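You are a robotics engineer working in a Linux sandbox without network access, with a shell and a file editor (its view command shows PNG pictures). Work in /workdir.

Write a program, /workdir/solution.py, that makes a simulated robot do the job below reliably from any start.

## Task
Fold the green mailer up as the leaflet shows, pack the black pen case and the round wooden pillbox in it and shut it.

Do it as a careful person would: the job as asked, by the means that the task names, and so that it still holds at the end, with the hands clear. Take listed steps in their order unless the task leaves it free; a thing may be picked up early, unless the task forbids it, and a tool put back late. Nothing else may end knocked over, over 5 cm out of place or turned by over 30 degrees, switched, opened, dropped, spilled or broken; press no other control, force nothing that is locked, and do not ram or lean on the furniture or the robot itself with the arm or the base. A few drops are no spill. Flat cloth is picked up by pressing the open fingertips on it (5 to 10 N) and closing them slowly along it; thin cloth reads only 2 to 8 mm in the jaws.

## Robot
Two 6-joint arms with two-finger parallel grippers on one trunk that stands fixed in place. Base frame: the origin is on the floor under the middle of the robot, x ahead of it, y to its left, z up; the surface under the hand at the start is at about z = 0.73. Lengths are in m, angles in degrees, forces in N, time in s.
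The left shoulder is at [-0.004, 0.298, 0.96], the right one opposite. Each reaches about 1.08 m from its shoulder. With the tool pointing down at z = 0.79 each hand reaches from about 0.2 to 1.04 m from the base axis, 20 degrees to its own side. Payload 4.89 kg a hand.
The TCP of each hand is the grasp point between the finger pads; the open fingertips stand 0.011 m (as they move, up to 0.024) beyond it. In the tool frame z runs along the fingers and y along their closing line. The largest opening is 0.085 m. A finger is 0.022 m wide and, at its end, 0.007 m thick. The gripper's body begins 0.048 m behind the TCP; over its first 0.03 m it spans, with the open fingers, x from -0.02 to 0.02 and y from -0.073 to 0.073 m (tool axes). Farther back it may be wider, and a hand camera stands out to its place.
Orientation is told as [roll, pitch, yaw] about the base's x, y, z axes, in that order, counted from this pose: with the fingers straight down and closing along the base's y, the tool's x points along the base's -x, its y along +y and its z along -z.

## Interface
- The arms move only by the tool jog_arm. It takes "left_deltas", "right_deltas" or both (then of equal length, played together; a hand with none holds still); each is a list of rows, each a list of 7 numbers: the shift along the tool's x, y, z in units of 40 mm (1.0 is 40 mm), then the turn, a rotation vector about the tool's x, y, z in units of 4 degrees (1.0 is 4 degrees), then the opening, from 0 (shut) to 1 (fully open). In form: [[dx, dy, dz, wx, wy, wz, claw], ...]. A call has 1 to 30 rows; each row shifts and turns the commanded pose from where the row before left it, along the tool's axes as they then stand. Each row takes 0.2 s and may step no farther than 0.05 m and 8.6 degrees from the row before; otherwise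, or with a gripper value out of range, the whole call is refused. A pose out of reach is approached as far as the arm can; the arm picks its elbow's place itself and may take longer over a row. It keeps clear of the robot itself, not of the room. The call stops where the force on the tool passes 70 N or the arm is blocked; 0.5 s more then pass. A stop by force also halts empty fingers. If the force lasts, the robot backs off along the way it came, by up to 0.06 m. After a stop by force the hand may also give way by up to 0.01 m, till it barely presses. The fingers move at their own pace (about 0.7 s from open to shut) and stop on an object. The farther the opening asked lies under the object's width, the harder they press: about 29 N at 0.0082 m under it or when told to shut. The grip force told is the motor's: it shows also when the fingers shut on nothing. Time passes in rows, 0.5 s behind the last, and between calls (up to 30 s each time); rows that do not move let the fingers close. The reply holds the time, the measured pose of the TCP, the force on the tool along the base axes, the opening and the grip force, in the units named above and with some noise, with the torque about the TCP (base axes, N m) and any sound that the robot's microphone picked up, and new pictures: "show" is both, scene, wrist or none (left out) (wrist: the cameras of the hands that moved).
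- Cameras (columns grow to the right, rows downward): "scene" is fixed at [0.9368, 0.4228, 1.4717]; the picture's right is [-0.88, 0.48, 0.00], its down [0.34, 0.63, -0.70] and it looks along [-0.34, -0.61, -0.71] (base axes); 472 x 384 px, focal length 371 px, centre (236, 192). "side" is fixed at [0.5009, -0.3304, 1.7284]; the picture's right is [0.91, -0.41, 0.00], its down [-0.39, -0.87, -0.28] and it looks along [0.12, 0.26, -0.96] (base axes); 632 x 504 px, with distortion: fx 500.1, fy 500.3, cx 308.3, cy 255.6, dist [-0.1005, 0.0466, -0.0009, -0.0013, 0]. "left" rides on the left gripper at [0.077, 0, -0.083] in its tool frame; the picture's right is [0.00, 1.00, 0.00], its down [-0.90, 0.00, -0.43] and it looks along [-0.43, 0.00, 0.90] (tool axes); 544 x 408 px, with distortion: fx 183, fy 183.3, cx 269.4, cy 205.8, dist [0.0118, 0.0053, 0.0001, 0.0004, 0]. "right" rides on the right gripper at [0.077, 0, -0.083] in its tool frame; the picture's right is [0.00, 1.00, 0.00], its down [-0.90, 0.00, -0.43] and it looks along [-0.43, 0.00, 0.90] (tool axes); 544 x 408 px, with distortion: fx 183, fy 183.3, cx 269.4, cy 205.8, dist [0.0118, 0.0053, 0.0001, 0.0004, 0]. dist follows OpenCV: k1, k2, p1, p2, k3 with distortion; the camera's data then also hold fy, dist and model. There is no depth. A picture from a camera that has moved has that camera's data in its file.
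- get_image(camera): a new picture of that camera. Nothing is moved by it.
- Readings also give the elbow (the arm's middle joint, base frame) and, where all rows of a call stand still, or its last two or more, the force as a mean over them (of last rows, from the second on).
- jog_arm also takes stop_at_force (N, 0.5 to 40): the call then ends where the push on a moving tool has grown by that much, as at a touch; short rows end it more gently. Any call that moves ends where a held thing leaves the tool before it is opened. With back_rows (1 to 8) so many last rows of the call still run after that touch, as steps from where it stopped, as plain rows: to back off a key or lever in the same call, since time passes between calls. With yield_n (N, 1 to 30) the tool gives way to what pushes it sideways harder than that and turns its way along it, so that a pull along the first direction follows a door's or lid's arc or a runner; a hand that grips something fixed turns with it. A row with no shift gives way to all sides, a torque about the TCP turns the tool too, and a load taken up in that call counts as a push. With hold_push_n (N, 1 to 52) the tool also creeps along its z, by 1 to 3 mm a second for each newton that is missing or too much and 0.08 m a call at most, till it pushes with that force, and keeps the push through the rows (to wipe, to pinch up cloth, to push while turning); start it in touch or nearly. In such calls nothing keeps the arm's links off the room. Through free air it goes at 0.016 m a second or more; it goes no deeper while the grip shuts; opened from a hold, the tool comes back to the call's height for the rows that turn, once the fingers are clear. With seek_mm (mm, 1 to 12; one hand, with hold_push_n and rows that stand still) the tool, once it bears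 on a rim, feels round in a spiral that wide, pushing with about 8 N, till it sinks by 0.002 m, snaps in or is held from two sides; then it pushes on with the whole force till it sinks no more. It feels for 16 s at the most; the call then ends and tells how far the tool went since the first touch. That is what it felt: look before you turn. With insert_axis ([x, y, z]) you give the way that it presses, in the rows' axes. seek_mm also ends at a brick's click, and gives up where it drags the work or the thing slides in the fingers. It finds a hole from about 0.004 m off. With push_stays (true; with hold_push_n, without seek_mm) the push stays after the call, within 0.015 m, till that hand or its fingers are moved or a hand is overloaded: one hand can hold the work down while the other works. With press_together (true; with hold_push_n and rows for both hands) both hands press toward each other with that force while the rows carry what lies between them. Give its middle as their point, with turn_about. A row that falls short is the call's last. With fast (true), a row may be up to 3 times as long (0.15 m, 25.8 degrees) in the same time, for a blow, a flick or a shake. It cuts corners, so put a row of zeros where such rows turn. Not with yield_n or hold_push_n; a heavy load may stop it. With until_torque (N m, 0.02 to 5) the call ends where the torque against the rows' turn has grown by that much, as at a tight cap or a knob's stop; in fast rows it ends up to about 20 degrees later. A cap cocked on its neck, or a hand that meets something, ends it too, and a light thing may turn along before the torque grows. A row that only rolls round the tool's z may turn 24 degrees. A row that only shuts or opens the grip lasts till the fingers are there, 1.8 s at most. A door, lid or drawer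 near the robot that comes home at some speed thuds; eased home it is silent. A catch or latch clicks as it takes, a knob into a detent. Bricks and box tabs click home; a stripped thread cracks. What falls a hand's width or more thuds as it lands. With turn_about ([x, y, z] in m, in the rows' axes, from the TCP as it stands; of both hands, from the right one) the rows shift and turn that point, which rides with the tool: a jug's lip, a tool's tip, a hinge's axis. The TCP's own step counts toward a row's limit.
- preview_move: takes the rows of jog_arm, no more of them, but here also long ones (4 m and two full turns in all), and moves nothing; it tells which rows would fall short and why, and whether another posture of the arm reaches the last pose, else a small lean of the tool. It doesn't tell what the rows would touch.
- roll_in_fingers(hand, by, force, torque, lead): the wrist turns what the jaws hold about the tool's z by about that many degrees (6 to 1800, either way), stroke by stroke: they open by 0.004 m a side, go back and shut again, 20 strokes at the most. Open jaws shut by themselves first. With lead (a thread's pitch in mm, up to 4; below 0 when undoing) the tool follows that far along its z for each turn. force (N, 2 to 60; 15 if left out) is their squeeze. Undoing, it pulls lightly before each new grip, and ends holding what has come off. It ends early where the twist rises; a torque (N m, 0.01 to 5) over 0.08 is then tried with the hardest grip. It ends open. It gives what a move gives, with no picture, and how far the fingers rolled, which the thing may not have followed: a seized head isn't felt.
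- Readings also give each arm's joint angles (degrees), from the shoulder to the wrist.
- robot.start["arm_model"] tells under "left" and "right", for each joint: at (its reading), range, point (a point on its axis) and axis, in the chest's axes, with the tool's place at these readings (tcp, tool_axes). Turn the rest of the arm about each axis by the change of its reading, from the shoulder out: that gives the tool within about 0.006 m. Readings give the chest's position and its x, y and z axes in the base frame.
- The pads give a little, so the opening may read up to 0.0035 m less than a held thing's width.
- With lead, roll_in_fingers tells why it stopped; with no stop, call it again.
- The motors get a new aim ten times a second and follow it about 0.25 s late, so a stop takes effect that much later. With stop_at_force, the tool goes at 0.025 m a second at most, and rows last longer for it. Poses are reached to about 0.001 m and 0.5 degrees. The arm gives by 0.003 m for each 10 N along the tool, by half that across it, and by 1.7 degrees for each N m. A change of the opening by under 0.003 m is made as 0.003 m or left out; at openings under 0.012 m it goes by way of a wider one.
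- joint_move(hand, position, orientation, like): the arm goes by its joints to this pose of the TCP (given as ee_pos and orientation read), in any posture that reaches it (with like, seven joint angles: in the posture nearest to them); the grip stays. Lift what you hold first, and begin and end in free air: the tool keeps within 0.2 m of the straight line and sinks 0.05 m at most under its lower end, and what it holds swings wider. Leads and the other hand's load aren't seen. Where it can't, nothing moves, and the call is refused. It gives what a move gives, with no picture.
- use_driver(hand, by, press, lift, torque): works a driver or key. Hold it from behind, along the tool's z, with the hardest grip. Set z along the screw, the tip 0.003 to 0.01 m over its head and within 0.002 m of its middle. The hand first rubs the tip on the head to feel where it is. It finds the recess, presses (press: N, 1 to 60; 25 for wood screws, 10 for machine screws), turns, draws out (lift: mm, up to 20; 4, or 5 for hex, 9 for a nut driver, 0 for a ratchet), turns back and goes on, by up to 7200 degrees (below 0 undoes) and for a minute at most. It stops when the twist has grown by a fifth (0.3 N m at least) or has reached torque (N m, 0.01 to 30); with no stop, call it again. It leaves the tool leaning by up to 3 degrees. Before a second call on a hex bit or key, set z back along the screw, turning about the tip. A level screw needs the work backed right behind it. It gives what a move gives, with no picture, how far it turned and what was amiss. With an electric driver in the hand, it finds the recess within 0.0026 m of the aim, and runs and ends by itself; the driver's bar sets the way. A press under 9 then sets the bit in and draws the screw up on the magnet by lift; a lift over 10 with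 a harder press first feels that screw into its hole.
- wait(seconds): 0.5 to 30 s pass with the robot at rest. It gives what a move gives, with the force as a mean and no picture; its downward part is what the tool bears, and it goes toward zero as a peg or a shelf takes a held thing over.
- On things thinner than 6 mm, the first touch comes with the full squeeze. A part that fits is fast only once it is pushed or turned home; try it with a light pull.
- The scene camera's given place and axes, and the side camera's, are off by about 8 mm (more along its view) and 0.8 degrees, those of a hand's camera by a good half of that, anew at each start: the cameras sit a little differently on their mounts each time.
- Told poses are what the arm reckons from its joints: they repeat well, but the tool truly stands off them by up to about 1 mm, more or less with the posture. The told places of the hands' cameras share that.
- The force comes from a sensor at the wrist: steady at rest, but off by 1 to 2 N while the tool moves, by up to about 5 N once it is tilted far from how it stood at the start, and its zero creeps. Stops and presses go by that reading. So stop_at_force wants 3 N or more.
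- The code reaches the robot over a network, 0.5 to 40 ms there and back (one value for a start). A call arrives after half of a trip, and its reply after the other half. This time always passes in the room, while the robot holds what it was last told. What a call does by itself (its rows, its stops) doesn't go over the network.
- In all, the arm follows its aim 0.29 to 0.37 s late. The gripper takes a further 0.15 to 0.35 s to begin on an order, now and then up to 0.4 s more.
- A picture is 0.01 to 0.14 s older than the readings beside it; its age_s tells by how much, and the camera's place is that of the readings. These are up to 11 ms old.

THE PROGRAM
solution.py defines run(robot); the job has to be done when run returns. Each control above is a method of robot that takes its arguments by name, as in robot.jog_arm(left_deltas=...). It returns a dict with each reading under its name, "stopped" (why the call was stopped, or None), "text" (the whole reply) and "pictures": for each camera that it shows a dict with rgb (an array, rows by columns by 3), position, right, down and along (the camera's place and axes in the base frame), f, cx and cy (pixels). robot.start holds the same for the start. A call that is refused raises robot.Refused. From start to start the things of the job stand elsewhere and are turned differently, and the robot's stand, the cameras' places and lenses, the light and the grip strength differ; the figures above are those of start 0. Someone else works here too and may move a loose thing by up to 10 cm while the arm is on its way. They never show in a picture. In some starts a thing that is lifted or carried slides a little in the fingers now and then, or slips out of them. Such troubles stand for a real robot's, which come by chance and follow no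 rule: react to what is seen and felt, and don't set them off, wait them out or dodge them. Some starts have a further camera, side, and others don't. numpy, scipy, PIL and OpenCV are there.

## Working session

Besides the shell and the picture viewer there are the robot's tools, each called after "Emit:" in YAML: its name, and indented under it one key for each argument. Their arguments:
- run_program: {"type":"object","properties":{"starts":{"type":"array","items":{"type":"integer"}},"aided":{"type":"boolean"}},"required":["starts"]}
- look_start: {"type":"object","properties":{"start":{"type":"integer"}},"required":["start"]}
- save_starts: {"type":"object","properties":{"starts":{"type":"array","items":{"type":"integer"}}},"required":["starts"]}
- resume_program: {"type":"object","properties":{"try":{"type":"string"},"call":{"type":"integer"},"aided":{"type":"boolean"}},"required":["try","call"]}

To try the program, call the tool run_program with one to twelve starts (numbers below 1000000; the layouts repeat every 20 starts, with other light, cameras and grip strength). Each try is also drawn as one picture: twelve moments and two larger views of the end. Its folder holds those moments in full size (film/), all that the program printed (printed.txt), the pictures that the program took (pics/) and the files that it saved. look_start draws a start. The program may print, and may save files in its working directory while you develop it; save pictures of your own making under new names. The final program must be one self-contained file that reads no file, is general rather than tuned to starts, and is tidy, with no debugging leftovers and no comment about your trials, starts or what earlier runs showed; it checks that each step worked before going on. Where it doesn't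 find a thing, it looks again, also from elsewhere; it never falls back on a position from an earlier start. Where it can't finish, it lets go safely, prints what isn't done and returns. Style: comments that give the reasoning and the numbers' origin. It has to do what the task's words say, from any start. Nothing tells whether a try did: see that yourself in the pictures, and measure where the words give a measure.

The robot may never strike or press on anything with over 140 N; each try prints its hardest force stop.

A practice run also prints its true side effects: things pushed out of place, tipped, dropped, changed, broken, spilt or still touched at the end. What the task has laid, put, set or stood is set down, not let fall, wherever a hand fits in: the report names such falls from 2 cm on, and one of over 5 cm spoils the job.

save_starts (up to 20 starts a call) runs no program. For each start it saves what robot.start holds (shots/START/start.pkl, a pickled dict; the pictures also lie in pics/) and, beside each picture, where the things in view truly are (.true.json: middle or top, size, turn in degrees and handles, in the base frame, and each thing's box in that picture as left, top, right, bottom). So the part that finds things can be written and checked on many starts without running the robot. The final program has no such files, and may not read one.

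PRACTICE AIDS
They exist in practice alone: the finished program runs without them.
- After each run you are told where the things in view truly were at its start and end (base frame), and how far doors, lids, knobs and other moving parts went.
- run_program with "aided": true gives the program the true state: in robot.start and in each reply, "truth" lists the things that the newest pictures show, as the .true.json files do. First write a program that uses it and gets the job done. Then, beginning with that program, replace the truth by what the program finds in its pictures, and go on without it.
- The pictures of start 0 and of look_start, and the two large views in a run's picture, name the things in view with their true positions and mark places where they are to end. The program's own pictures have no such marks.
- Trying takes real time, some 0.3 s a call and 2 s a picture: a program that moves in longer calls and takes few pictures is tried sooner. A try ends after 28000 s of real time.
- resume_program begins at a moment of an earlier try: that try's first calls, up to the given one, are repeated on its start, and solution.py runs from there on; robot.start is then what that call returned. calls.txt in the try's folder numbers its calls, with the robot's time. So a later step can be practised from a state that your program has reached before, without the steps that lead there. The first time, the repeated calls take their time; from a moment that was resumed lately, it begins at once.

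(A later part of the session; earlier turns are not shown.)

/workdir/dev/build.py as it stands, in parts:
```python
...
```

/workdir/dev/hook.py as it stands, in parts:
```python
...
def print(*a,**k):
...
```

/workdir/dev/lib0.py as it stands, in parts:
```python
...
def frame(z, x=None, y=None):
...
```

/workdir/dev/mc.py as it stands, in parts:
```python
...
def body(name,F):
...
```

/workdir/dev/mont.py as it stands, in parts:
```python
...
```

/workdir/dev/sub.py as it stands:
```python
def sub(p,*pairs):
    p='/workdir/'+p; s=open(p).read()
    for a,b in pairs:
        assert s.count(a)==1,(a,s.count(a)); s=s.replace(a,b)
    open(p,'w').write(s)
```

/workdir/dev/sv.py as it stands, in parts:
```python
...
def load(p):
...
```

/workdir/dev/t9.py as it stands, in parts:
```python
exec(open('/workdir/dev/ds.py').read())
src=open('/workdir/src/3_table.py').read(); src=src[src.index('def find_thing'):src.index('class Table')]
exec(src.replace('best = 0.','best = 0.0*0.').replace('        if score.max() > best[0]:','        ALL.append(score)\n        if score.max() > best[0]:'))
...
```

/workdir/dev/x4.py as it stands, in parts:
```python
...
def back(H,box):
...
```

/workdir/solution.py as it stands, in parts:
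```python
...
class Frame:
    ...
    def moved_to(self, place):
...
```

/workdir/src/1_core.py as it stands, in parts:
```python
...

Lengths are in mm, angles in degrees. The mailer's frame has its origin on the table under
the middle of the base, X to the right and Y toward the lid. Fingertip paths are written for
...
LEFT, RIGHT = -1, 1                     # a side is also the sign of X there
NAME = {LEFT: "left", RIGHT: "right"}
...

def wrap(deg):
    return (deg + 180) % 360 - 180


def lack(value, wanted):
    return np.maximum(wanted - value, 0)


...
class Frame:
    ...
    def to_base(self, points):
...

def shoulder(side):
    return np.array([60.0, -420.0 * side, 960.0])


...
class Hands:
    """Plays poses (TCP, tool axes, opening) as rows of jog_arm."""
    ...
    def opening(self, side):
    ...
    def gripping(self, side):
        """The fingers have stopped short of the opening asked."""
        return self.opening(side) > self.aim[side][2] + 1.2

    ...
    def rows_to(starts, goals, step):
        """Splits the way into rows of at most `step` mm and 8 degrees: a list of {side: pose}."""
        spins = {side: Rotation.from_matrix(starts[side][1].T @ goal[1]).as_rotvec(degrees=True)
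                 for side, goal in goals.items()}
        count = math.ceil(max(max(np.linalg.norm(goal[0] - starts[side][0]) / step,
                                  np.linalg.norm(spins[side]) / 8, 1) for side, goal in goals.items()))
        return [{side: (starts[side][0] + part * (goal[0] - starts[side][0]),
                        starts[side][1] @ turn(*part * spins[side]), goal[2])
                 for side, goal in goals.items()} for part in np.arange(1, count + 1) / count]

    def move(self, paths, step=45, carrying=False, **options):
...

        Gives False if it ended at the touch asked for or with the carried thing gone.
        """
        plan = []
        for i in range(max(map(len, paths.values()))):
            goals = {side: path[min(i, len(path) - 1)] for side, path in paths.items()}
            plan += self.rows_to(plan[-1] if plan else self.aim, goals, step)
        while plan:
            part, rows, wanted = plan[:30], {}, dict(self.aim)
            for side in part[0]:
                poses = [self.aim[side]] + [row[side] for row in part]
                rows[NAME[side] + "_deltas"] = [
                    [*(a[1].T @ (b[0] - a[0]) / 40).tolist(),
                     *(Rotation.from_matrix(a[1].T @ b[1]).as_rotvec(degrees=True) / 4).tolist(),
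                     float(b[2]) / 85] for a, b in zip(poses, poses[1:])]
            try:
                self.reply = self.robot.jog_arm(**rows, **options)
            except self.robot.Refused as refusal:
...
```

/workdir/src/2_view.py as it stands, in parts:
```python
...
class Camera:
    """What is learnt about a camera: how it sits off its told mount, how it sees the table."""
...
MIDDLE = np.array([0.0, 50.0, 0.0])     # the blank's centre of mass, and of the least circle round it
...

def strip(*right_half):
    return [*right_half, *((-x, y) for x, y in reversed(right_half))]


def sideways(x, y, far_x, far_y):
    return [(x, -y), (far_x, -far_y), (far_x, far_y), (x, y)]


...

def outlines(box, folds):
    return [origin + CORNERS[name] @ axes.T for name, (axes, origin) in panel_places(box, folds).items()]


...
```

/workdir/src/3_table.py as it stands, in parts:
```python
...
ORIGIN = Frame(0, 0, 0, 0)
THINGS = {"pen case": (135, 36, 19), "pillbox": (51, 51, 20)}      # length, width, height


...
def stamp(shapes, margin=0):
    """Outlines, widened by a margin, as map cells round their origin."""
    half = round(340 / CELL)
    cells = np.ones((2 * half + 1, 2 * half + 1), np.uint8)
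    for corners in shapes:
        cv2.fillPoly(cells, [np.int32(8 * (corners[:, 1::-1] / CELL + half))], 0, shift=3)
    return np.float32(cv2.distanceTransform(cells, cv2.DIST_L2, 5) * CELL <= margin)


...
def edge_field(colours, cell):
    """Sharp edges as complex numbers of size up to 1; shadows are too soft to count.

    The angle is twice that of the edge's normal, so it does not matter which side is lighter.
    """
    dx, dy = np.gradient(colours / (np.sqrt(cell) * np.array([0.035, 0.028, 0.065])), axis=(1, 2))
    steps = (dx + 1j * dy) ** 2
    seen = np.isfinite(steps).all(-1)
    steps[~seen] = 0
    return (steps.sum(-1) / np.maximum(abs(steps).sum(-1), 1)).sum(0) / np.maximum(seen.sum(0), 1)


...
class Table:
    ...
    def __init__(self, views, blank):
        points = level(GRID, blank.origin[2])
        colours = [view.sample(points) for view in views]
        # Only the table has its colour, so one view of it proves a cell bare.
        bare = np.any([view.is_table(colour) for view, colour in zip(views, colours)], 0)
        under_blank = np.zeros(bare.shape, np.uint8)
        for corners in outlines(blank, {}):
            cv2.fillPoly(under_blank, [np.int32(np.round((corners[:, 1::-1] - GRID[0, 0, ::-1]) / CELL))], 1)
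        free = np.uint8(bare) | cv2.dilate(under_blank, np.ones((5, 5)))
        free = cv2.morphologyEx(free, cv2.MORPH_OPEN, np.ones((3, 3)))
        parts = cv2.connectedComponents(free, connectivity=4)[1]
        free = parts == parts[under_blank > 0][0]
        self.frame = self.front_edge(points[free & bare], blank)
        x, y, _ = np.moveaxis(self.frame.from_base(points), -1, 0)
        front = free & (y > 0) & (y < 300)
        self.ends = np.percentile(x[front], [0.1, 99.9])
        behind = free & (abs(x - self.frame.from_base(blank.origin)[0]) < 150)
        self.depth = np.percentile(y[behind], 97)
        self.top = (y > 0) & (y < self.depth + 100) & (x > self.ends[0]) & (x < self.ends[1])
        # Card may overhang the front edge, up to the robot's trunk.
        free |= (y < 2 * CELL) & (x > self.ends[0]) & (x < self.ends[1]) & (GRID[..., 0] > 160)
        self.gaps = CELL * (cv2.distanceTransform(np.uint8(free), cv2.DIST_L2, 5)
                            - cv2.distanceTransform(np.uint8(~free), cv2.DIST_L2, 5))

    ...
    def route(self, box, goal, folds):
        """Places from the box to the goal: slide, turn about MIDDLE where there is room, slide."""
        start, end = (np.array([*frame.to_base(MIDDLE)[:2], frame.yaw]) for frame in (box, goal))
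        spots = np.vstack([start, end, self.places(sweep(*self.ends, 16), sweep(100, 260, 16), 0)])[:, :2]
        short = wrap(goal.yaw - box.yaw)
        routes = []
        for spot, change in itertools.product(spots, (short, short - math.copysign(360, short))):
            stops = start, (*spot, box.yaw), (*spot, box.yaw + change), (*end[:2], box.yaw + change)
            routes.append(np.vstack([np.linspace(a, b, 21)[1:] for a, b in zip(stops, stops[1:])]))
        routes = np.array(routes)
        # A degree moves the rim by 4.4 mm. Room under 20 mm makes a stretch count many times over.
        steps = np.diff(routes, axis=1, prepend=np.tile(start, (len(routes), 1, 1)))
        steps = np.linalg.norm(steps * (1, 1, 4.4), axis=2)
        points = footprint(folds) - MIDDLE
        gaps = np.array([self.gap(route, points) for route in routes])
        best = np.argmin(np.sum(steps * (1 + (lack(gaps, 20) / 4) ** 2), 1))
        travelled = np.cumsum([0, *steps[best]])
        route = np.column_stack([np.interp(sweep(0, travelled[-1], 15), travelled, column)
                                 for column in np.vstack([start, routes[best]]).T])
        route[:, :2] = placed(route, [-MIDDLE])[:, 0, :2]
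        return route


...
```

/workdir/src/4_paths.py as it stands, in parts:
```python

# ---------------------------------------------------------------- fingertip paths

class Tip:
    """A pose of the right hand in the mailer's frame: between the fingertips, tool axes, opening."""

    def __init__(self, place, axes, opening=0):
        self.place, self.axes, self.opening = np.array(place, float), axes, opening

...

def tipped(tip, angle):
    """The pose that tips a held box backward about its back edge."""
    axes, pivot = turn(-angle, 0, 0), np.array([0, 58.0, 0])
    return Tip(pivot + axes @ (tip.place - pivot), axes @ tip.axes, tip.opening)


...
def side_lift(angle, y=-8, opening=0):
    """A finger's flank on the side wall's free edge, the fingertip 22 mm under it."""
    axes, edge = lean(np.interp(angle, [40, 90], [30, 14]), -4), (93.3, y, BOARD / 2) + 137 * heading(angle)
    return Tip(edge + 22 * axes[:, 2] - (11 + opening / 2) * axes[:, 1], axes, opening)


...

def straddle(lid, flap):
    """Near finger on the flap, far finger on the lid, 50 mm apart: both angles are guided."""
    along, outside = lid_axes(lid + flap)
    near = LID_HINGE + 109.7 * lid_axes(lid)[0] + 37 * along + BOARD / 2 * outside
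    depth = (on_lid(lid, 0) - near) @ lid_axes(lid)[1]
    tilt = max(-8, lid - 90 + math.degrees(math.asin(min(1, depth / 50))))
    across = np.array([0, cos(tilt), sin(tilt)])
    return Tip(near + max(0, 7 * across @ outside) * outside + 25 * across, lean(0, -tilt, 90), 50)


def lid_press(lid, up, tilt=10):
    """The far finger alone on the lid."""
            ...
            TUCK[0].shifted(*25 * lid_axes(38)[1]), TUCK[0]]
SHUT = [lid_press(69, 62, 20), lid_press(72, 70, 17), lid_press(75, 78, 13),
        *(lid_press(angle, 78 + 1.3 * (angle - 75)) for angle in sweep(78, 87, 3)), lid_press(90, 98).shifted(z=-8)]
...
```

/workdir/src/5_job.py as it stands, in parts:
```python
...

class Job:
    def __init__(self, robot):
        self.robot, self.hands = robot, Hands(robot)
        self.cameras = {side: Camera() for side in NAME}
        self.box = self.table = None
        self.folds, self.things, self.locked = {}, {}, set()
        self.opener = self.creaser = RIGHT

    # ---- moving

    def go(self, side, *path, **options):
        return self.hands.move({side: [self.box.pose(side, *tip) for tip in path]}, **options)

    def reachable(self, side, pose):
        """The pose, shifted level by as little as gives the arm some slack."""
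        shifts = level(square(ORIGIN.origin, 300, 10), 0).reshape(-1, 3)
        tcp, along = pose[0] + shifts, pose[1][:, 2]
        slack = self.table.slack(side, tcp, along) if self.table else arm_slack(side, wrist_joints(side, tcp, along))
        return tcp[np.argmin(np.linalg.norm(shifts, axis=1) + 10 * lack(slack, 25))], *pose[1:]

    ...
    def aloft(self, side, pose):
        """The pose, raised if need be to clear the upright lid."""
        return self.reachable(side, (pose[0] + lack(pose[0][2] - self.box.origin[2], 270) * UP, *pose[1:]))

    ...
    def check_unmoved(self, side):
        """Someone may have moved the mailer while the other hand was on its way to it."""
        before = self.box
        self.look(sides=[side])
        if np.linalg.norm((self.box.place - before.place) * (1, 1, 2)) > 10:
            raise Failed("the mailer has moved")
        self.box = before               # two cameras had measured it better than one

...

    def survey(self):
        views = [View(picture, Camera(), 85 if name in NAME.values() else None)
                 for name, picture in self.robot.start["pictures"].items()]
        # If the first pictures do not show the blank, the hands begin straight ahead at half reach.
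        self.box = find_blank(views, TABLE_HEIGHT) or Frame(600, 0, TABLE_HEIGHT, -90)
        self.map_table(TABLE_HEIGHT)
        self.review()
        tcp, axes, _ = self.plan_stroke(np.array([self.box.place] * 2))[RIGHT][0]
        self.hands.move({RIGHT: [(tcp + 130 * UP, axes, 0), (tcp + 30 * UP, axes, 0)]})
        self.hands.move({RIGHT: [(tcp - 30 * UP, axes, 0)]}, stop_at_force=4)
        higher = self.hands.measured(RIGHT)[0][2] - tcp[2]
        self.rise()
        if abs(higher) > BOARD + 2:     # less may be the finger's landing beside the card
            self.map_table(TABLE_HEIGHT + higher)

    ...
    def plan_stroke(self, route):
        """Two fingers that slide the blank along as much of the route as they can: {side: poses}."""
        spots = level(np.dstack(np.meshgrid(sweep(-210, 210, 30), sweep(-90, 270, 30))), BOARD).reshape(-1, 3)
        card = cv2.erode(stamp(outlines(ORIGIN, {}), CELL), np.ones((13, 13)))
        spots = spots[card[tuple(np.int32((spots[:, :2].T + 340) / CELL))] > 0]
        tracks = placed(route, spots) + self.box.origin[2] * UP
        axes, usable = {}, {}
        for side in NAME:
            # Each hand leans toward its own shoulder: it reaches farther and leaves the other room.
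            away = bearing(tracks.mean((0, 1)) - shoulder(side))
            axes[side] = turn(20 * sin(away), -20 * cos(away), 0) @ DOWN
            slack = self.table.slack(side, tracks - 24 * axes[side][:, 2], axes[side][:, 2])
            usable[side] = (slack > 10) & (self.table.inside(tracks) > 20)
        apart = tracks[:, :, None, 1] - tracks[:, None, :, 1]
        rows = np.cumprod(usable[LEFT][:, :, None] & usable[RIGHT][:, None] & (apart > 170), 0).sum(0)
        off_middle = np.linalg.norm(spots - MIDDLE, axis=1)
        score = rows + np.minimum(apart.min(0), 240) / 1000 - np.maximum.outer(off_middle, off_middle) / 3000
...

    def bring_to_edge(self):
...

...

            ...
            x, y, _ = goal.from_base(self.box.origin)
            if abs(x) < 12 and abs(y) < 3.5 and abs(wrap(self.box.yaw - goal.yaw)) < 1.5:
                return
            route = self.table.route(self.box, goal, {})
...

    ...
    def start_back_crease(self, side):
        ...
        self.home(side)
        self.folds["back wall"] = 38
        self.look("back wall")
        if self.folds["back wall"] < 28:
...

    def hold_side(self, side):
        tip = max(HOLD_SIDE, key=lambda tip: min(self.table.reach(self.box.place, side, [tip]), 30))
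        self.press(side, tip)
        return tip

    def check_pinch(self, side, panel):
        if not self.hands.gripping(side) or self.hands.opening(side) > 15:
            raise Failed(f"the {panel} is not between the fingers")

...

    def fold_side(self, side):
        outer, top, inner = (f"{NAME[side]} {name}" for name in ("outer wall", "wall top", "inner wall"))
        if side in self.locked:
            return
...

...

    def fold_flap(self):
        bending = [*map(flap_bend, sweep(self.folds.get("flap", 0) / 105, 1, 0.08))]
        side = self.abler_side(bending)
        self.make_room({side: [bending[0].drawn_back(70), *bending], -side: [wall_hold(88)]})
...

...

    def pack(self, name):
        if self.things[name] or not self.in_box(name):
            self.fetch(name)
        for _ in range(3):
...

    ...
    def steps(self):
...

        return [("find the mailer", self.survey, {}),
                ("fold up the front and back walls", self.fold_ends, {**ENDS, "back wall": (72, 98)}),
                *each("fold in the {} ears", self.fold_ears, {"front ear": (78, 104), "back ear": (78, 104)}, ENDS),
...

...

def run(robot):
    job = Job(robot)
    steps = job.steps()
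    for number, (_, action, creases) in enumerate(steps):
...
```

View /workdir/runs/055_start200/film.png

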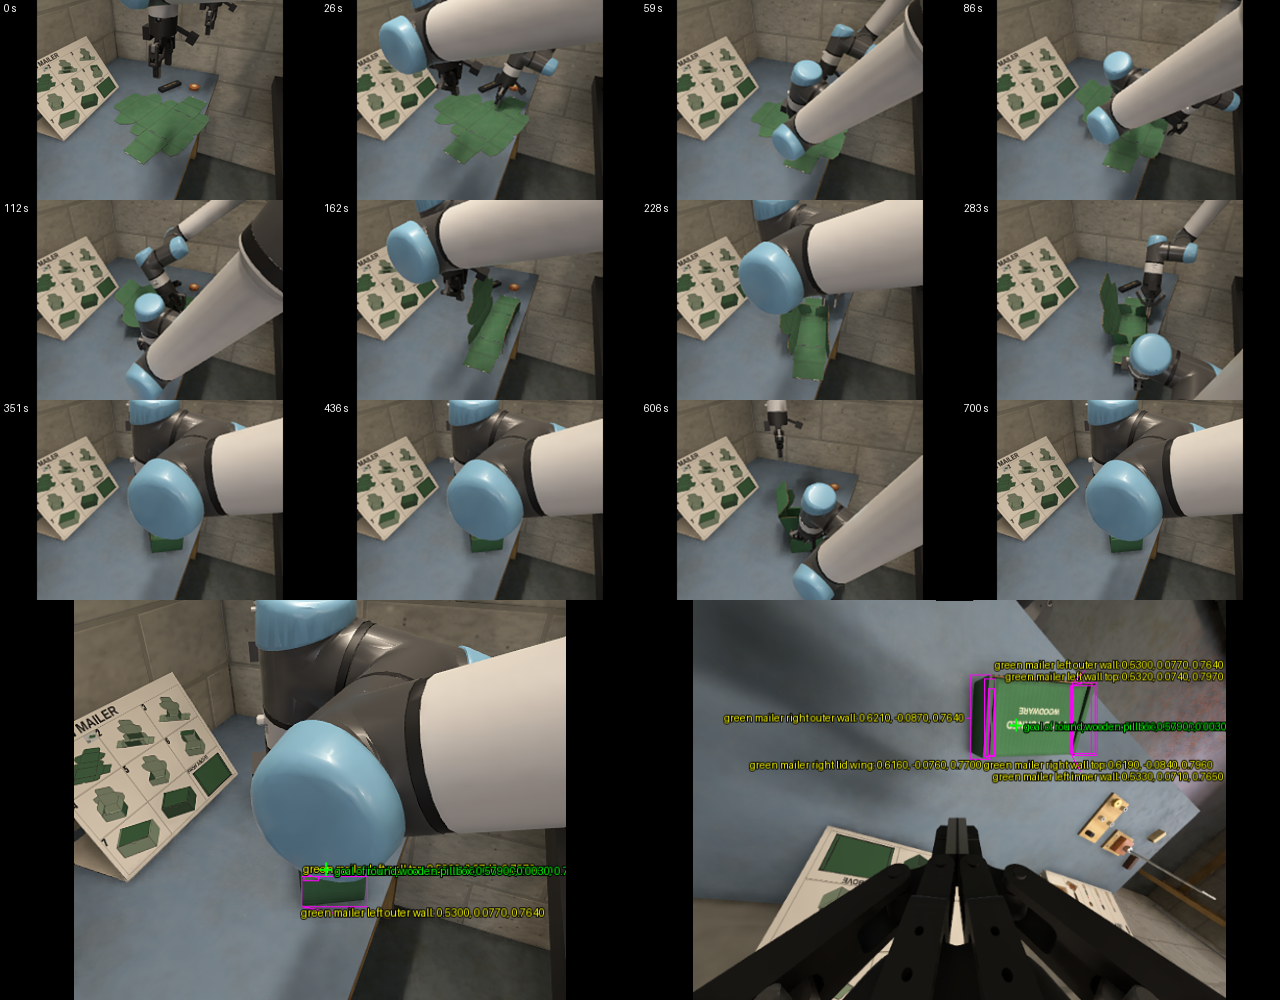

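```bash
cd /workdir; ls runs/055_start200 ; ls runs/055_start200/pics | tail -50 | grep png | tr '\n' ' '; sed -n '255,335p' runs/055_start200/calls.txt | cut -c1-110
```

```text
calls.txt
film
film.png
pics
printed.txt
solution.py
309_left.png 310_right.png 315_right.png 324_left.png 325_right.png 328_left.png 329_right.png 333_right.png 340_left.png 341_right.png 346_right.png 359_left.png 360_right.png 364_right.png 372_right.png 380_left.png 381_right.png 385_right.png 393_right.png 405_left.png 406_right.png 410_right.png 418_right.png 427_left.png 428_right.png 255 477.9 s jog_arm
256 480.9 s jog_arm
257 482.4 s jog_arm
258 484.5 s jog_arm
259 486.3 s jog_arm
260 489.6 s jog_arm
261 493.1 s wait
262 496.7 s jog_arm
263 499.9 s jog_arm
264 503.4 s jog_arm
265 505.3 s jog_arm
266 506.3 s wait
267 506.3 s get_image
268 506.4 s get_image
269 507.6 s jog_arm
270 508.7 s jog_arm
271 510.8 s jog_arm
272 511.8 s wait
273 511.8 s get_image
274 516.0 s jog_arm
275 517.6 s jog_arm
276 519.7 s jog_arm
277 521.5 s jog_arm
278 524.0 s jog_arm
279 526.4 s jog_arm
280 527.5 s wait
281 527.5 s get_image
282 527.5 s get_image
283 528.7 s jog_arm
284 529.7 s wait
285 529.8 s get_image
286 529.8 s get_image
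287 531.1 s jog_arm
288 534.4 s jog_arm
289 535.4 s wait
290 535.5 s get_image
291 540.0 s jog_arm
292 541.9 s jog_arm
293 542.7 s jog_arm
294 544.4 s jog_arm
295 545.4 s wait
296 545.5 s get_image
297 545.5 s get_image
298 552.2 s jog_arm
299 553.8 s jog_arm
300 557.9 s jog_arm
301 558.9 s wait
302 559.0 s get_image
303 564.0 s jog_arm
304 565.7 s jog_arm
305 567.8 s jog_arm
306 571.8 s jog_arm
307 575.0 s jog_arm
308 576.8 s jog_arm
309 578.6 s jog_arm
310 579.7 s jog_arm
311 583.8 s jog_arm
312 585.6 s jog_arm
313 586.7 s wait
314 586.7 s get_image
315 586.8 s get_image
316 588.1 s jog_arm
317 591.3 s jog_arm
318 592.4 s wait
319 592.4 s get_image
320 598.0 s jog_arm
321 599.8 s jog_arm
322 603.0 s jog_arm
323 604.2 s jog_arm
324 605.5 s jog_arm
325 606.5 s wait
326 606.6 s get_image
327 610.2 s jog_arm
328 611.6 s jog_arm
329 613.3 s jog_arm
330 615.7 s jog_arm
331 617.8 s jog_arm
332 619.6 s jog_arm
333 620.7 s wait
334 620.7 s get_image
335 620.8 s get_image
```

```bash
cd /workdir && python dev/mont.py /tmp/m.png 3 0.8 runs/055_start200/pics/{315_right,325_right,333_right,341_right,346_right,364_right}.png; cat runs/055_start200/printed.txt
```

```text
Trying again: the pen case is not between the fingers.
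The mailer is folded, packed and shut.
```

View /tmp/m.png

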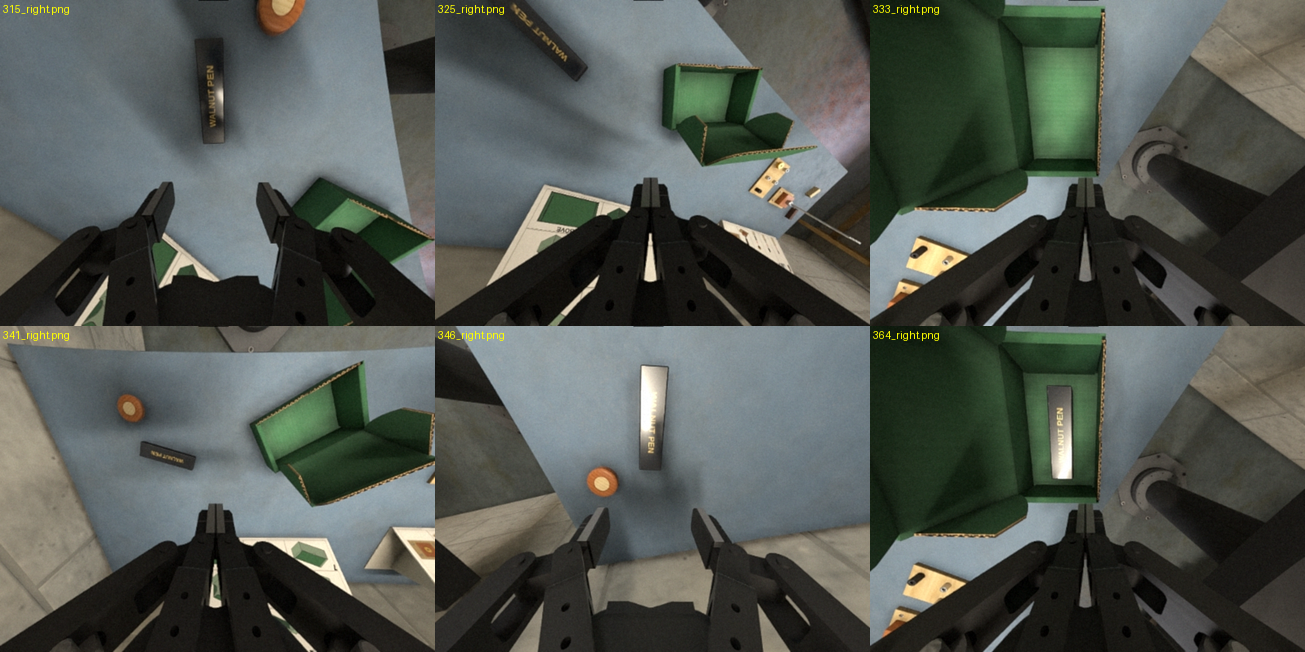

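```bash
cd /workdir && python - <<'E'
import json,glob,numpy as np,pickle,os
def start(s):
    d={}
    for g in glob.glob(f'shots/{s%20}/**/*.true.json',recursive=True):
        T=json.load(open(g)); T=T.get('things',T) if isinstance(T,dict) else T
        for t in T: d['pen case' if 'pen' in t['name'] else 'pillbox' if 'pill' in t['name'] else t['name']]=t
    return d
for r in sorted(glob.glob('runs/04[4-9]*')+glob.glob('runs/05[0-4]*')):
    if not os.path.exists(r+'/finds.pkl'): continue
    s=int(r.split('start')[1]); d=start(s); o=[]
    for n,_,floor,t in pickle.load(open(r+'/finds.pkl','rb')):
        if t and t['centre'][2]<0.7412 :
            e=1000*np.linalg.norm(np.array(t['centre'][:2])-d[n]['centre'][:2])
            if e>3: o.append(f'{n}:{e:.0f}')
    L=pickle.load(open(r+'/looks.pkl','rb'))[0]; b=L and L[0][-1].get('base')
    e=b and 1000*np.linalg.norm(np.array(b['centre'][:2])-d['green mailer']['centre'][:2])
    if o or (e and e>3): print(r,o,e)
E
grep -h -B1 FAILED runs/04[5-9]*/log.txt runs/05[0-4]*/log.txt | grep FAILED | cut -c1-70 | sort | uniq -c
```

```text
runs/047_start120 [] 75.15317691222376
runs/048_start120 [] 75.15317691222376
runs/050_start121 ['pen case:4'] 1.0000000000000009
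runs/050_start125 ['pen case:222', 'pen case:222', 'pen case:222', 'pen case:222'] 0.0
runs/052_start132 ['pillbox:191', 'pillbox:191', 'pillbox:191'] 0.0
runs/053_start134 ['pen case:6'] 0.0
runs/054_start138 [] 122.80065146407
      3   !! FAILED an arm was stopped (out of reach) ['pack:self.fetch(name)'
      6   !! FAILED the pen case is not between the fingers ['pack:self.fetch(
      3   !! FAILED the pen case is not in the box ['pack:raise Failed(f"the {
      3   !! FAILED the pen case lies where it is in the way ['pack:raise Fail
      3   !! FAILED the pen case was not found ['pack:self.fetch(name)', 'fetc
      1   !! FAILED the pillbox is not between the fingers ['pack:self.fetch(n
      2   !! FAILED the side wall has sprung open half rolled ['fold_side:rais
```

```bash
cd /workdir && cp solution.py final_055.py && cat > /tmp/ex.py <<'E'
_restore=restore
def restore(job,d):
    _restore(job,d)
    for n,s in (('pen case',(70,70,30)),('pillbox',(-90,-45,0))): job.things[n]=job.things[n].moved_to(job.things[n].place+s)
E
python dev/build.py resume=053_start136:9 last=10 extra=/tmp/ex.py
```

```text
/workdir/runs/053_start136 239 ['237 473.2 s wait', '238 473.2 s get_image', '239 473.2 s get_image']
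built 1679
```

Emit:
resume_program:
  try: "053_start136"
  call: 239
  aided: true

```text
start 136: the program ran to its end; ended at 614 s after 88 calls; force stops 0; side effects: none; picture: runs/056_start136/film.png
truly, at the start (base frame, m): green mailer middle [0.61, -0.019, 0.731], turned -99.0 degrees; black pen case middle [0.714, -0.312, 0.739], turned -116.0 degrees; green mailer inside top [0.614, -0.02, 0.733], turned -99.0 degrees; round wooden pillbox middle [0.512, -0.319, 0.74], turned 32.0 degrees; green mailer left inner wall middle [0.641, 0.175, 0.731], turned to 0.0 degrees (shut 90.0, open 0.0); green mailer left wall top middle [0.636, 0.14, 0.731], turned to 0.0 degrees (shut 90.0, open 0.0); green mailer left outer wall middle [0.63, 0.105, 0.731], turned to -0.0 degrees (shut 90.0, open 0.0); green mailer left back ear middle [0.715, 0.08, 0.731], turned to 0.0 degrees (shut 90.0, open 0.0); green mailer left front ear middle [0.542, 0.108, 0.731], turned to -0.0 degrees (shut 90.0, open 0.0); green mailer left lid wing middle [0.801, 0.057, 0.731], turned to 0.0 degrees (shut 90.0, open 0.0); green mailer back wall middle [0.698, -0.034, 0.731], turned to -0.0 degrees (shut 90.0, open 0.0); green mailer front wall middle [0.522, -0.005, 0.731], turned to 0.0 degrees (shut 90.0, open 0.0); steel bush middle [0.645, 0.395, 0.744], turned -90.0 degrees; black spacer middle [0.7, 0.395, 0.747], turned -90.0 degrees; knurled brass nut middle [0.59, 0.395, 0.745], turned -90.0 degrees; green mailer right inner wall middle [0.578, -0.214, 0.731], turned to 0.0 degrees (shut 90.0, open 0.0)
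truly, at the end (base frame, m): green mailer middle [0.544, -0.008, 0.731], turned -89.0 degrees; black pen case middle [0.581, -0.007, 0.742], turned -89.0 degrees; green mailer inside top [0.548, -0.008, 0.733], turned -89.0 degrees; round wooden pillbox middle [0.526, -0.008, 0.743], turned 62.0 degrees; green mailer right lid wing middle [0.599, -0.089, 0.856], turned to 90.8 degrees (shut 90.0, open 0.0); green mailer left lid wing middle [0.595, 0.076, 0.856], turned to 88.3 degrees (shut 90.0, open 0.0); green mailer tuck flap middle [0.62, -0.007, 0.923], turned to 56.9 degrees (shut 90.0, open 0.0); green mailer right wall top middle [0.546, -0.098, 0.796], turned to 93.2 degrees (shut 90.0, open 0.0); green mailer left wall top middle [0.543, 0.082, 0.796], turned to 92.6 degrees (shut 90.0, open 0.0); green mailer lid middle [0.62, -0.007, 0.848], turned to -19.1 degrees (shut 90.0, open 0.0); green mailer right back ear middle [0.578, -0.097, 0.763], turned to 89.5 degrees (shut 90.0, open 0.0); green mailer left back ear middle [0.574, 0.083, 0.763], turned to 89.5 degrees (shut 90.0, open 0.0); green mailer right outer wall middle [0.546, -0.102, 0.764], turned to 89.6 degrees (shut 90.0, open 0.0); green mailer left outer wall middle [0.543, 0.085, 0.764], turned to 89.6 degrees (shut 90.0, open 0.0); green mailer right inner wall middle [0.546, -0.094, 0.764], turned to 86.2 degrees (shut 90.0, open 0.0); green mailer left inner wall middle [0.543, 0.078, 0.764], turned to 86.8 degrees (shut 90.0, open 0.0)
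truly, parts that move: green mailer left inner wall turns from 90 (shut) to 0 (open) degrees: 0 at the start, 0 to 123.5 on the way, 86.8 at the end; green mailer left wall top turns from 90 (shut) to 0 (open) degrees: 0 at the start, -0.3 to 94 on the way, 92.6 at the end; green mailer left outer wall turns from 90 (shut) to 0 (open) degrees: -0 at the start, -0.2 to 90.5 on the way, 89.6 at the end; green mailer left back ear turns from 90 (shut) to 0 (open) degrees: 0 at the start, -18.8 to 162.8 on the way, 89.5 at the end; green mailer left front ear turns from 90 (shut) to 0 (open) degrees: -0 at the start, -19.2 to 167.2 on the way, 89.5 at the end; green mailer left lid wing turns from 90 (shut) to 0 (open) degrees: 0 at the start, 0 to 158.6 on the way, 88.3 at the end; green mailer back wall turns from 90 (shut) to 0 (open) degrees: -0 at the start, -0 to 144.5 on the way, 89.7 at the end; green mailer front wall turns from 90 (shut) to 0 (open) degrees: 0 at the start, 0 to 144.9 on the way, 89.4 at the end
The mailer is folded, packed and shut.
```

```bash
cd /workdir && cat > /tmp/ed.py <<'E'
exec(open('/workdir/dev/sub.py').read())
sub('src/1_core.py',
('''Lengths are in mm, angles in degrees. The mailer's''','''The work follows the leaflet: front and back walls, ears, side walls, wings and flap, then the
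contents and the lid. One hand holds the light card down while the other folds. Each crease is
folded well past a right angle, since it springs back. After each step a model of the panels is
fitted to the pictures of the hands' cameras, and the step is repeated if a crease rests wrongly.

Lengths are in mm, angles in degrees. The mailer's'''),
('''def wrap(deg):
''','''def wrap(deg):
    """The same angle between -180 and 180."""
'''),
('''def lack(value, wanted):
''','''def lack(value, wanted):
    """By how much the value falls short."""
'''),
('''def shoulder(side):
''','''def shoulder(side):
    """Where the arm's first two axes cross, as in robot.start["arm_model"]."""
'''),
('''        """The fingers have stopped short of the opening asked."""
''','''        """The fingers have stopped short of the opening asked, by more than the reading's noise."""
'''),
('''        """Splits the way into rows of at most `step` mm and 8 degrees: a list of {side: pose}."""
''','''        """Splits the way into rows ({side: pose}) of at most `step` mm and 8 degrees; 8.6 are allowed."""
'''),
('''            part, rows, wanted = plan[:30], {}, dict(self.aim)
''','''            # A call takes 30 rows, in units of 40 mm, 4 degrees and the full opening.
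            part, rows, wanted = plan[:30], {}, dict(self.aim)
'''),
)
sub('src/2_view.py',
('''def strip(*right_half):
''','''def strip(*right_half):
    """The outline of a panel that is symmetric in X."""
'''),
('''def sideways(x, y, far_x, far_y):
''','''def sideways(x, y, far_x, far_y):
    """The outline of a panel that is symmetric in Y."""
'''),
('''def outlines(box, folds):
''','''def outlines(box, folds):
    """The corners of each panel, in the base frame."""
'''),
)
sub('src/3_table.py',
('''THINGS = {"pen case": (135, 36, 19), "pillbox": (51, 51, 20)}      # length, width, height
''','''THINGS = {"pen case": (135, 36, 19), "pillbox": (51, 51, 20)}      # length, width and height, as measured
'''),
('''    """Outlines, widened by a margin, as map cells round their origin."""
''','''    """Outlines, widened by a margin, as map cells within 340 mm of their origin; the blank takes 297."""
'''),
('''    dx, dy = np.gradient(colours''','''    # A full edge changes greenness, blueness or lightness by this much from cell to cell.
    dx, dy = np.gradient(colours'''),
('''        front = free & (y > 0) & (y < 300)
''','''        # Ends and depth are those of the free part; percentiles leave out stray cells.
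        front = free & (y > 0) & (y < 300)
'''),
('''        start, end = (np.array([*frame.to_base(MIDDLE)[:2], frame.yaw]) for frame in (box, goal))
''','''        start, end = (np.array([*frame.to_base(MIDDLE)[:2], frame.yaw]) for frame in (box, goal))
        # With MIDDLE 100 mm inside the edge or more, the blank cannot tip off the table.
'''),
)
sub('src/4_paths.py',
('''# ---------------------------------------------------------------- fingertip paths

''','''# ---------------------------------------------------------------- fingertip paths
#
# Places on the card follow from the panels' sizes. Leans and waypoints are those at which the
# hand, with its links and camera, clears the table, the other hand and all the other panels.


'''),
('''def tipped(tip, angle):''','''def tipped(tip, angle):'''),
('''    """A finger's flank on the side wall's free edge, the fingertip 22 mm under it."""
''','''    """A finger's flank on the side wall's free edge, 137 mm from its crease; the tip is 22 mm under it."""
'''),
('''def straddle(lid, flap):
    """Near finger on the flap, far finger on the lid, 50 mm apart: both angles are guided."""
''','''def straddle(lid, flap):
    """Near finger on the flap, far finger on the lid (109.7 mm long), 50 mm apart: both angles are guided."""
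'''),
('''SHUT = [lid_press(69''','''# Once the flap is in, one finger presses the lid home; 8 mm too deep is about 15 N.
SHUT = [lid_press(69'''),
)
sub('src/5_job.py',
('''class Job:
    def __init__(self, robot):
        self.robot, self.hands = robot, Hands(robot)
        self.cameras = {side: Camera() for side in NAME}
        self.box = self.table = None
        self.folds, self.things, self.locked = {}, {}, set()
        self.opener = self.creaser = RIGHT
''','''class Job:
    """The steps of the work, and what is known so far."""

    def __init__(self, robot):
        self.robot, self.hands = robot, Hands(robot)
        self.cameras = {side: Camera() for side in NAME}
        self.box = self.table = None
        self.folds = {}                 # {panel: angle of its crease}
        self.things = {}                # {name: frame}; None once picked up, or if not seen yet
        self.locked = set()             # the sides whose tabs have clicked home
        self.opener = self.creaser = RIGHT      # the hands that lift and that crease the first two walls
'''),
('''        """The pose, raised if need be to clear the upright lid."""
''','''        """The pose, raised if need be to clear the upright lid and flap, which stand 235 mm high."""
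'''),
('''        if np.linalg.norm((self.box.place - before.place) * (1, 1, 2)) > 10:
''','''        if np.linalg.norm((self.box.place - before.place) * (1, 1, 2)) > 10:    # twice one camera's error
'''),
('''    def survey(self):
''','''    def survey(self):
        """Finds the blank and maps the table; a finger on the blank then checks the table's height."""
'''),
('''        apart = tracks[:, :, None, 1] - tracks[:, None, :, 1]
''','''        # A hand is 146 mm wide. Of equally long strokes, that with a wide and central stance steers best.
        apart = tracks[:, :, None, 1] - tracks[:, None, :, 1]
'''),
('''            if abs(x) < 12 and abs(y) < 3.5 and abs(wrap(self.box.yaw - goal.yaw)) < 1.5:
''','''            # Only the overhang has to be exact.
            if abs(x) < 12 and abs(y) < 3.5 and abs(wrap(self.box.yaw - goal.yaw)) < 1.5:
'''),
('''        self.folds["back wall"] = 38
''','''        self.folds["back wall"] = 38    # about half of the 84 degrees, after so short a dwell
'''),
('''    def hold_side(self, side):
''','''    def hold_side(self, side):
        """Holds the blank down by its flat side wall."""
'''),
('''    def check_pinch(self, side, panel):
''','''    def check_pinch(self, side, panel):
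        """The card is 3 mm thick, and may lie askew between the pads."""
'''),
('''    def fold_side(self, side):
''','''    def fold_side(self, side):
        """Raises the outer wall and rolls the inner one over the ears, till its tabs are in their slots."""
'''),
('''    def fold_flap(self):
''','''    def fold_flap(self):
        """Bent to 105 degrees, the flap rests at about 57: enough for the lid's shutting to do the rest."""
'''),
('''    def pack(self, name):
''','''    def pack(self, name):
        """Fetches the thing, unless it has slipped into the box, and sees that it lies in its place."""
'''),
('''        return [("find the mailer", self.survey, {}),
''','''        # An ear or wing that rests more than 12 degrees short would catch on the wall that it has to pass.
        return [("find the mailer", self.survey, {}),
'''),
('''def run(robot):
''','''def run(robot):
    """Does the steps in their order, and says which are left undone."""
'''),
)
E
python /tmp/ed.py && python dev/build.py final && awk 'length>118{print FNR": "length}' solution.py; python - <<'E'
import ast,re
def strip(p):
    t=ast.parse(open(p).read())
    for n in ast.walk(t):
        if isinstance(n,(ast.FunctionDef,ast.ClassDef,ast.Module)) and ast.get_docstring(n): n.body=n.body[1:]
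    return ast.unparse(t).split('\n')
import difflib
print('\n'.join(l for l in difflib.unified_diff(strip('/workdir/final_055.py'),strip('/workdir/solution.py'),n=0,lineterm='')))
s=open('/workdir/solution.py').read(); t=ast.parse(s)
names=[n.name for n in ast.walk(t) if isinstance(n,(ast.FunctionDef,ast.ClassDef))]+[x.id for n in t.body if isinstance(n,ast.Assign) for g in n.targets for x in ast.walk(g) if isinstance(x,ast.Name)]
print('unused:',[n for n in set(names) if len(re.findall(r'\b'+n+r'\b',s))<2])
print(re.findall(r'.*\b(?:open\(|pickle|trial|run \d|start \d|truth|debug|TODO).*',s))
E
grep -n "^[^ #].*\n" solution.py >/dev/null; python - <<'E'
L=open('/workdir/solution.py').read().split('\n')
for i,l in enumerate(L):
    if (l.startswith('def ') or l.startswith('class ')) and not (L[i-1]=='' and L[i-2]==''): print(i+1,l[:50])
E
```

```text
built 1607
--- 
+++ 
@@ -650 +650,3 @@
-        self.folds, self.things, self.locked = ({}, {}, set())
+        self.folds = {}
+        self.things = {}
+        self.locked = set()
unused: ['run', '__iter__']
[]
35 def sin(deg):grep: warning: stray \ before n
```

Emit:
run_program:
  starts: [301,302,303,304,306,307,308,309,310,311]

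```text
start 301: the program ran to its end; ended at 616 s after 322 calls; force stops 0; side effects: none; picture: runs/057_start301/film.png
truly, at the start (base frame, m): green mailer middle [0.697, -0.062, 0.731], turned 176.0 degrees; black pen case middle [0.505, -0.467, 0.739], turned -96.0 degrees; green mailer inside top [0.697, -0.066, 0.733], turned 176.0 degrees; round wooden pillbox middle [0.667, -0.46, 0.74], turned -74.0 degrees; green mailer right front ear middle [0.589, 0.033, 0.731], turned to -0.0 degrees (shut 90.0, open 0.0); green mailer front wall middle [0.704, 0.026, 0.731], turned to 0.0 degrees (shut 90.0, open 0.0); green mailer right outer wall middle [0.572, -0.053, 0.731], turned to -0.0 degrees (shut 90.0, open 0.0); green mailer right wall top middle [0.536, -0.051, 0.731], turned to 0.0 degrees (shut 90.0, open 0.0); green mailer right lid wing middle [0.579, -0.231, 0.731], turned to 0.0 degrees (shut 90.0, open 0.0); green mailer left front ear middle [0.819, 0.017, 0.731], turned to -0.0 degrees (shut 90.0, open 0.0); green mailer right inner wall middle [0.501, -0.048, 0.731], turned to 0.0 degrees (shut 90.0, open 0.0); steel bush middle [0.645, 0.295, 0.744], turned -90.0 degrees; knurled brass nut middle [0.59, 0.295, 0.745], turned -90.0 degrees; black spacer middle [0.7, 0.295, 0.747], turned -90.0 degrees; green mailer tuck flap middle [0.678, -0.322, 0.731], turned to -0.0 degrees (shut 90.0, open 0.0); small peg board middle [0.645, 0.32, 0.737], turned -90.0 degrees
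truly, at the end (base frame, m): green mailer middle [0.545, -0.064, 0.731], turned -91.0 degrees; black pen case middle [0.581, -0.064, 0.742], turned -91.0 degrees; green mailer inside top [0.549, -0.064, 0.733], turned -91.0 degrees; round wooden pillbox middle [0.529, -0.063, 0.743], turned -31.0 degrees; green mailer left wall top middle [0.547, 0.026, 0.797], turned to 89.5 degrees (shut 90.0, open 0.0); green mailer right wall top middle [0.543, -0.154, 0.796], turned to 93.3 degrees (shut 90.0, open 0.0); green mailer right back ear middle [0.573, -0.155, 0.762], turned to 89.5 degrees (shut 90.0, open 0.0); green mailer left back ear middle [0.578, 0.025, 0.762], turned to 89.5 degrees (shut 90.0, open 0.0); green mailer right lid wing middle [0.544, -0.146, 0.77], turned to 89.6 degrees (shut 90.0, open 0.0); green mailer left lid wing middle [0.548, 0.018, 0.77], turned to 89.1 degrees (shut 90.0, open 0.0); green mailer right outer wall middle [0.543, -0.158, 0.764], turned to 89.6 degrees (shut 90.0, open 0.0); green mailer left outer wall middle [0.547, 0.029, 0.764], turned to 89.6 degrees (shut 90.0, open 0.0); green mailer left inner wall middle [0.547, 0.022, 0.765], turned to 89.9 degrees (shut 90.0, open 0.0); green mailer right inner wall middle [0.543, -0.15, 0.764], turned to 86.0 degrees (shut 90.0, open 0.0); green mailer left front ear middle [0.515, 0.027, 0.763], turned to 89.5 degrees (shut 90.0, open 0.0); green mailer right front ear middle [0.511, -0.153, 0.763], turned to 89.5 degrees (shut 90.0, open 0.0)
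truly, parts that move: green mailer right front ear turns from 90 (shut) to 0 (open) degrees: -0 at the start, -19.7 to 163.3 on the way, 89.5 at the end; green mailer front wall turns from 90 (shut) to 0 (open) degrees: 0 at the start, 0 to 145.1 on the way, 89.2 at the end; green mailer right outer wall turns from 90 (shut) to 0 (open) degrees: -0 at the start, -0.2 to 90.4 on the way, 89.6 at the end; green mailer right wall top turns from 90 (shut) to 0 (open) degrees: 0 at the start, 0 to 99.5 on the way, 93.3 at the end; green mailer right lid wing turns from 90 (shut) to 0 (open) degrees: 0 at the start, 0 to 161.1 on the way, 89.6 at the end; green mailer left front ear turns from 90 (shut) to 0 (open) degrees: -0 at the start, -19.7 to 168.1 on the way, 89.5 at the end; green mailer right inner wall turns from 90 (shut) to 0 (open) degrees: 0 at the start, 0 to 112.6 on the way, 86 at the end; green mailer tuck flap turns from 90 (shut) to 0 (open) degrees: -0 at the start, -0 to 117.4 on the way, 88.4 at the end
The mailer is folded, packed and shut.

start 302: the program ran to its end; ended at 622 s after 322 calls; force stops 0; side effects: none; picture: runs/057_start302/film.png
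truly, at the start (base frame, m): green mailer middle [0.699, -0.071, 0.731], turned -31.0 degrees; black pen case middle [0.695, -0.374, 0.739], turned -97.0 degrees; green mailer inside top [0.701, -0.067, 0.733], turned -31.0 degrees; round wooden pillbox middle [0.594, -0.267, 0.74], turned -131.0 degrees; green mailer left inner wall middle [0.529, 0.03, 0.731], turned to 0.0 degrees (shut 90.0, open 0.0); green mailer left wall top middle [0.559, 0.012, 0.731], turned to -0.0 degrees (shut 90.0, open 0.0); green mailer left back ear middle [0.644, 0.063, 0.731], turned to 0.0 degrees (shut 90.0, open 0.0); green mailer left outer wall middle [0.59, -0.007, 0.731], turned to -0.0 degrees (shut 90.0, open 0.0); green mailer right front ear middle [0.753, -0.205, 0.731], turned to -0.0 degrees (shut 90.0, open 0.0); green mailer left lid wing middle [0.697, 0.135, 0.731], turned to 0.0 degrees (shut 90.0, open 0.0); green mailer front wall middle [0.653, -0.147, 0.731], turned to 0.0 degrees (shut 90.0, open 0.0); green mailer left front ear middle [0.555, -0.088, 0.731], turned to -0.0 degrees (shut 90.0, open 0.0); green mailer back wall middle [0.744, 0.006, 0.731], turned to -0.0 degrees (shut 90.0, open 0.0); green mailer lid middle [0.788, 0.081, 0.731], turned to -0.0 degrees (shut 90.0, open 0.0); green mailer right outer wall middle [0.807, -0.135, 0.731], turned to -0.0 degrees (shut 90.0, open 0.0); green mailer right wall top middle [0.838, -0.153, 0.731], turned to 0.0 degrees (shut 90.0, open 0.0)
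truly, at the end (base frame, m): green mailer middle [0.594, 0.039, 0.731], turned -88.0 degrees; black pen case middle [0.63, 0.042, 0.742], turned -88.0 degrees; green mailer inside top [0.598, 0.039, 0.733], turned -88.0 degrees; round wooden pillbox middle [0.578, 0.039, 0.743], turned -114.0 degrees; green mailer right wall top middle [0.596, -0.051, 0.796], turned to 93.0 degrees (shut 90.0, open 0.0); green mailer left wall top middle [0.591, 0.13, 0.796], turned to 93.6 degrees (shut 90.0, open 0.0); green mailer right back ear middle [0.627, -0.05, 0.762], turned to 89.5 degrees (shut 90.0, open 0.0); green mailer left back ear middle [0.622, 0.13, 0.762], turned to 89.5 degrees (shut 90.0, open 0.0); green mailer right lid wing middle [0.597, -0.043, 0.77], turned to 89.1 degrees (shut 90.0, open 0.0); green mailer left lid wing middle [0.592, 0.122, 0.77], turned to 89.1 degrees (shut 90.0, open 0.0); green mailer right outer wall middle [0.596, -0.054, 0.764], turned to 89.6 degrees (shut 90.0, open 0.0); green mailer left outer wall middle [0.591, 0.133, 0.764], turned to 89.6 degrees (shut 90.0, open 0.0); green mailer right inner wall middle [0.596, -0.047, 0.764], turned to 86.4 degrees (shut 90.0, open 0.0); green mailer left inner wall middle [0.591, 0.126, 0.764], turned to 85.7 degrees (shut 90.0, open 0.0); green mailer left front ear middle [0.559, 0.128, 0.763], turned to 89.5 degrees (shut 90.0, open 0.0); green mailer right front ear middle [0.565, -0.052, 0.763], turned to 89.5 degrees (shut 90.0, open 0.0)
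truly, parts that move: green mailer left inner wall turns from 90 (shut) to 0 (open) degrees: 0 at the start, 0 to 123.2 on the way, 85.7 at the end; green mailer left wall top turns from 90 (shut) to 0 (open) degrees: -0 at the start, -0.3 to 94.1 on the way, 93.6 at the end; green mailer left back ear turns from 90 (shut) to 0 (open) degrees: 0 at the start, -21.1 to 162.3 on the way, 89.5 at the end; green mailer left outer wall turns from 90 (shut) to 0 (open) degrees: -0 at the start, -0 to 90.6 on the way, 89.6 at the end; green mailer right front ear turns from 90 (shut) to 0 (open) degrees: -0 at the start, -19.1 to 166.9 on the way, 89.5 at the end; green mailer left lid wing turns from 90 (shut) to 0 (open) degrees: 0 at the start, 0 to 160 on the way, 89.1 at the end; green mailer front wall turns from 90 (shut) to 0 (open) degrees: 0 at the start, 0 to 144.8 on the way, 89.2 at the end; green mailer left front ear turns from 90 (shut) to 0 (open) degrees: -0 at the start, -19.1 to 165.7 on the way, 89.5 at the end
The mailer is folded, packed and shut.

start 303: the program ran to its end; ended at 601 s after 311 calls; force stops 0; side effects: none; picture: runs/057_start303/film.png
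truly, at the start (base frame, m): green mailer middle [0.682, 0.003, 0.731], turned -78.0 degrees; black pen case middle [0.892, -0.365, 0.739], turned 115.0 degrees; green mailer inside top [0.686, 0.004, 0.733], turned -78.0 degrees; round wooden pillbox middle [0.627, -0.365, 0.74], turned 109.0 degrees; green mailer left front ear middle [0.573, 0.098, 0.731], turned to -0.0 degrees (shut 90.0, open 0.0); green mailer left inner wall middle [0.642, 0.196, 0.731], turned to 0.0 degrees (shut 90.0, open 0.0); green mailer left wall top middle [0.649, 0.161, 0.731], turned to 0.0 degrees (shut 90.0, open 0.0); green mailer left outer wall middle [0.657, 0.126, 0.731], turned to -0.0 degrees (shut 90.0, open 0.0); green mailer right inner wall middle [0.723, -0.19, 0.731], turned to 0.0 degrees (shut 90.0, open 0.0); green mailer right front ear middle [0.62, -0.128, 0.731], turned to -0.0 degrees (shut 90.0, open 0.0); green mailer front wall middle [0.595, -0.015, 0.731], turned to 0.0 degrees (shut 90.0, open 0.0); green mailer right wall top middle [0.715, -0.156, 0.731], turned to 0.0 degrees (shut 90.0, open 0.0); green mailer left back ear middle [0.745, 0.133, 0.731], turned to 0.0 degrees (shut 90.0, open 0.0); knurled brass nut middle [0.69, 0.345, 0.745], turned -90.0 degrees; green mailer right outer wall middle [0.708, -0.12, 0.731], turned to -0.0 degrees (shut 90.0, open 0.0); steel bush middle [0.745, 0.345, 0.744], turned -90.0 degrees
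truly, at the end (base frame, m): green mailer middle [0.637, 0.006, 0.731], turned -89.0 degrees; black pen case middle [0.673, 0.007, 0.742], turned 91.0 degrees; green mailer inside top [0.641, 0.006, 0.733], turned -89.0 degrees; round wooden pillbox middle [0.622, 0.008, 0.743], turned 140.0 degrees; green mailer right wall top middle [0.638, -0.084, 0.796], turned to 93.0 degrees (shut 90.0, open 0.0); green mailer left wall top middle [0.636, 0.096, 0.796], turned to 93.5 degrees (shut 90.0, open 0.0); green mailer right back ear middle [0.669, -0.084, 0.762], turned to 89.5 degrees (shut 90.0, open 0.0); green mailer left back ear middle [0.666, 0.096, 0.762], turned to 89.5 degrees (shut 90.0, open 0.0); green mailer right lid wing middle [0.639, -0.077, 0.77], turned to 89.1 degrees (shut 90.0, open 0.0); green mailer left lid wing middle [0.637, 0.088, 0.77], turned to 89.1 degrees (shut 90.0, open 0.0); green mailer right outer wall middle [0.638, -0.088, 0.764], turned to 89.6 degrees (shut 90.0, open 0.0); green mailer left outer wall middle [0.636, 0.099, 0.764], turned to 89.6 degrees (shut 90.0, open 0.0); green mailer right inner wall middle [0.638, -0.081, 0.764], turned to 86.3 degrees (shut 90.0, open 0.0); green mailer left inner wall middle [0.636, 0.092, 0.764], turned to 85.9 degrees (shut 90.0, open 0.0); green mailer left front ear middle [0.604, 0.096, 0.763], turned to 89.5 degrees (shut 90.0, open 0.0); green mailer right front ear middle [0.606, -0.085, 0.763], turned to 89.5 degrees (shut 90.0, open 0.0)
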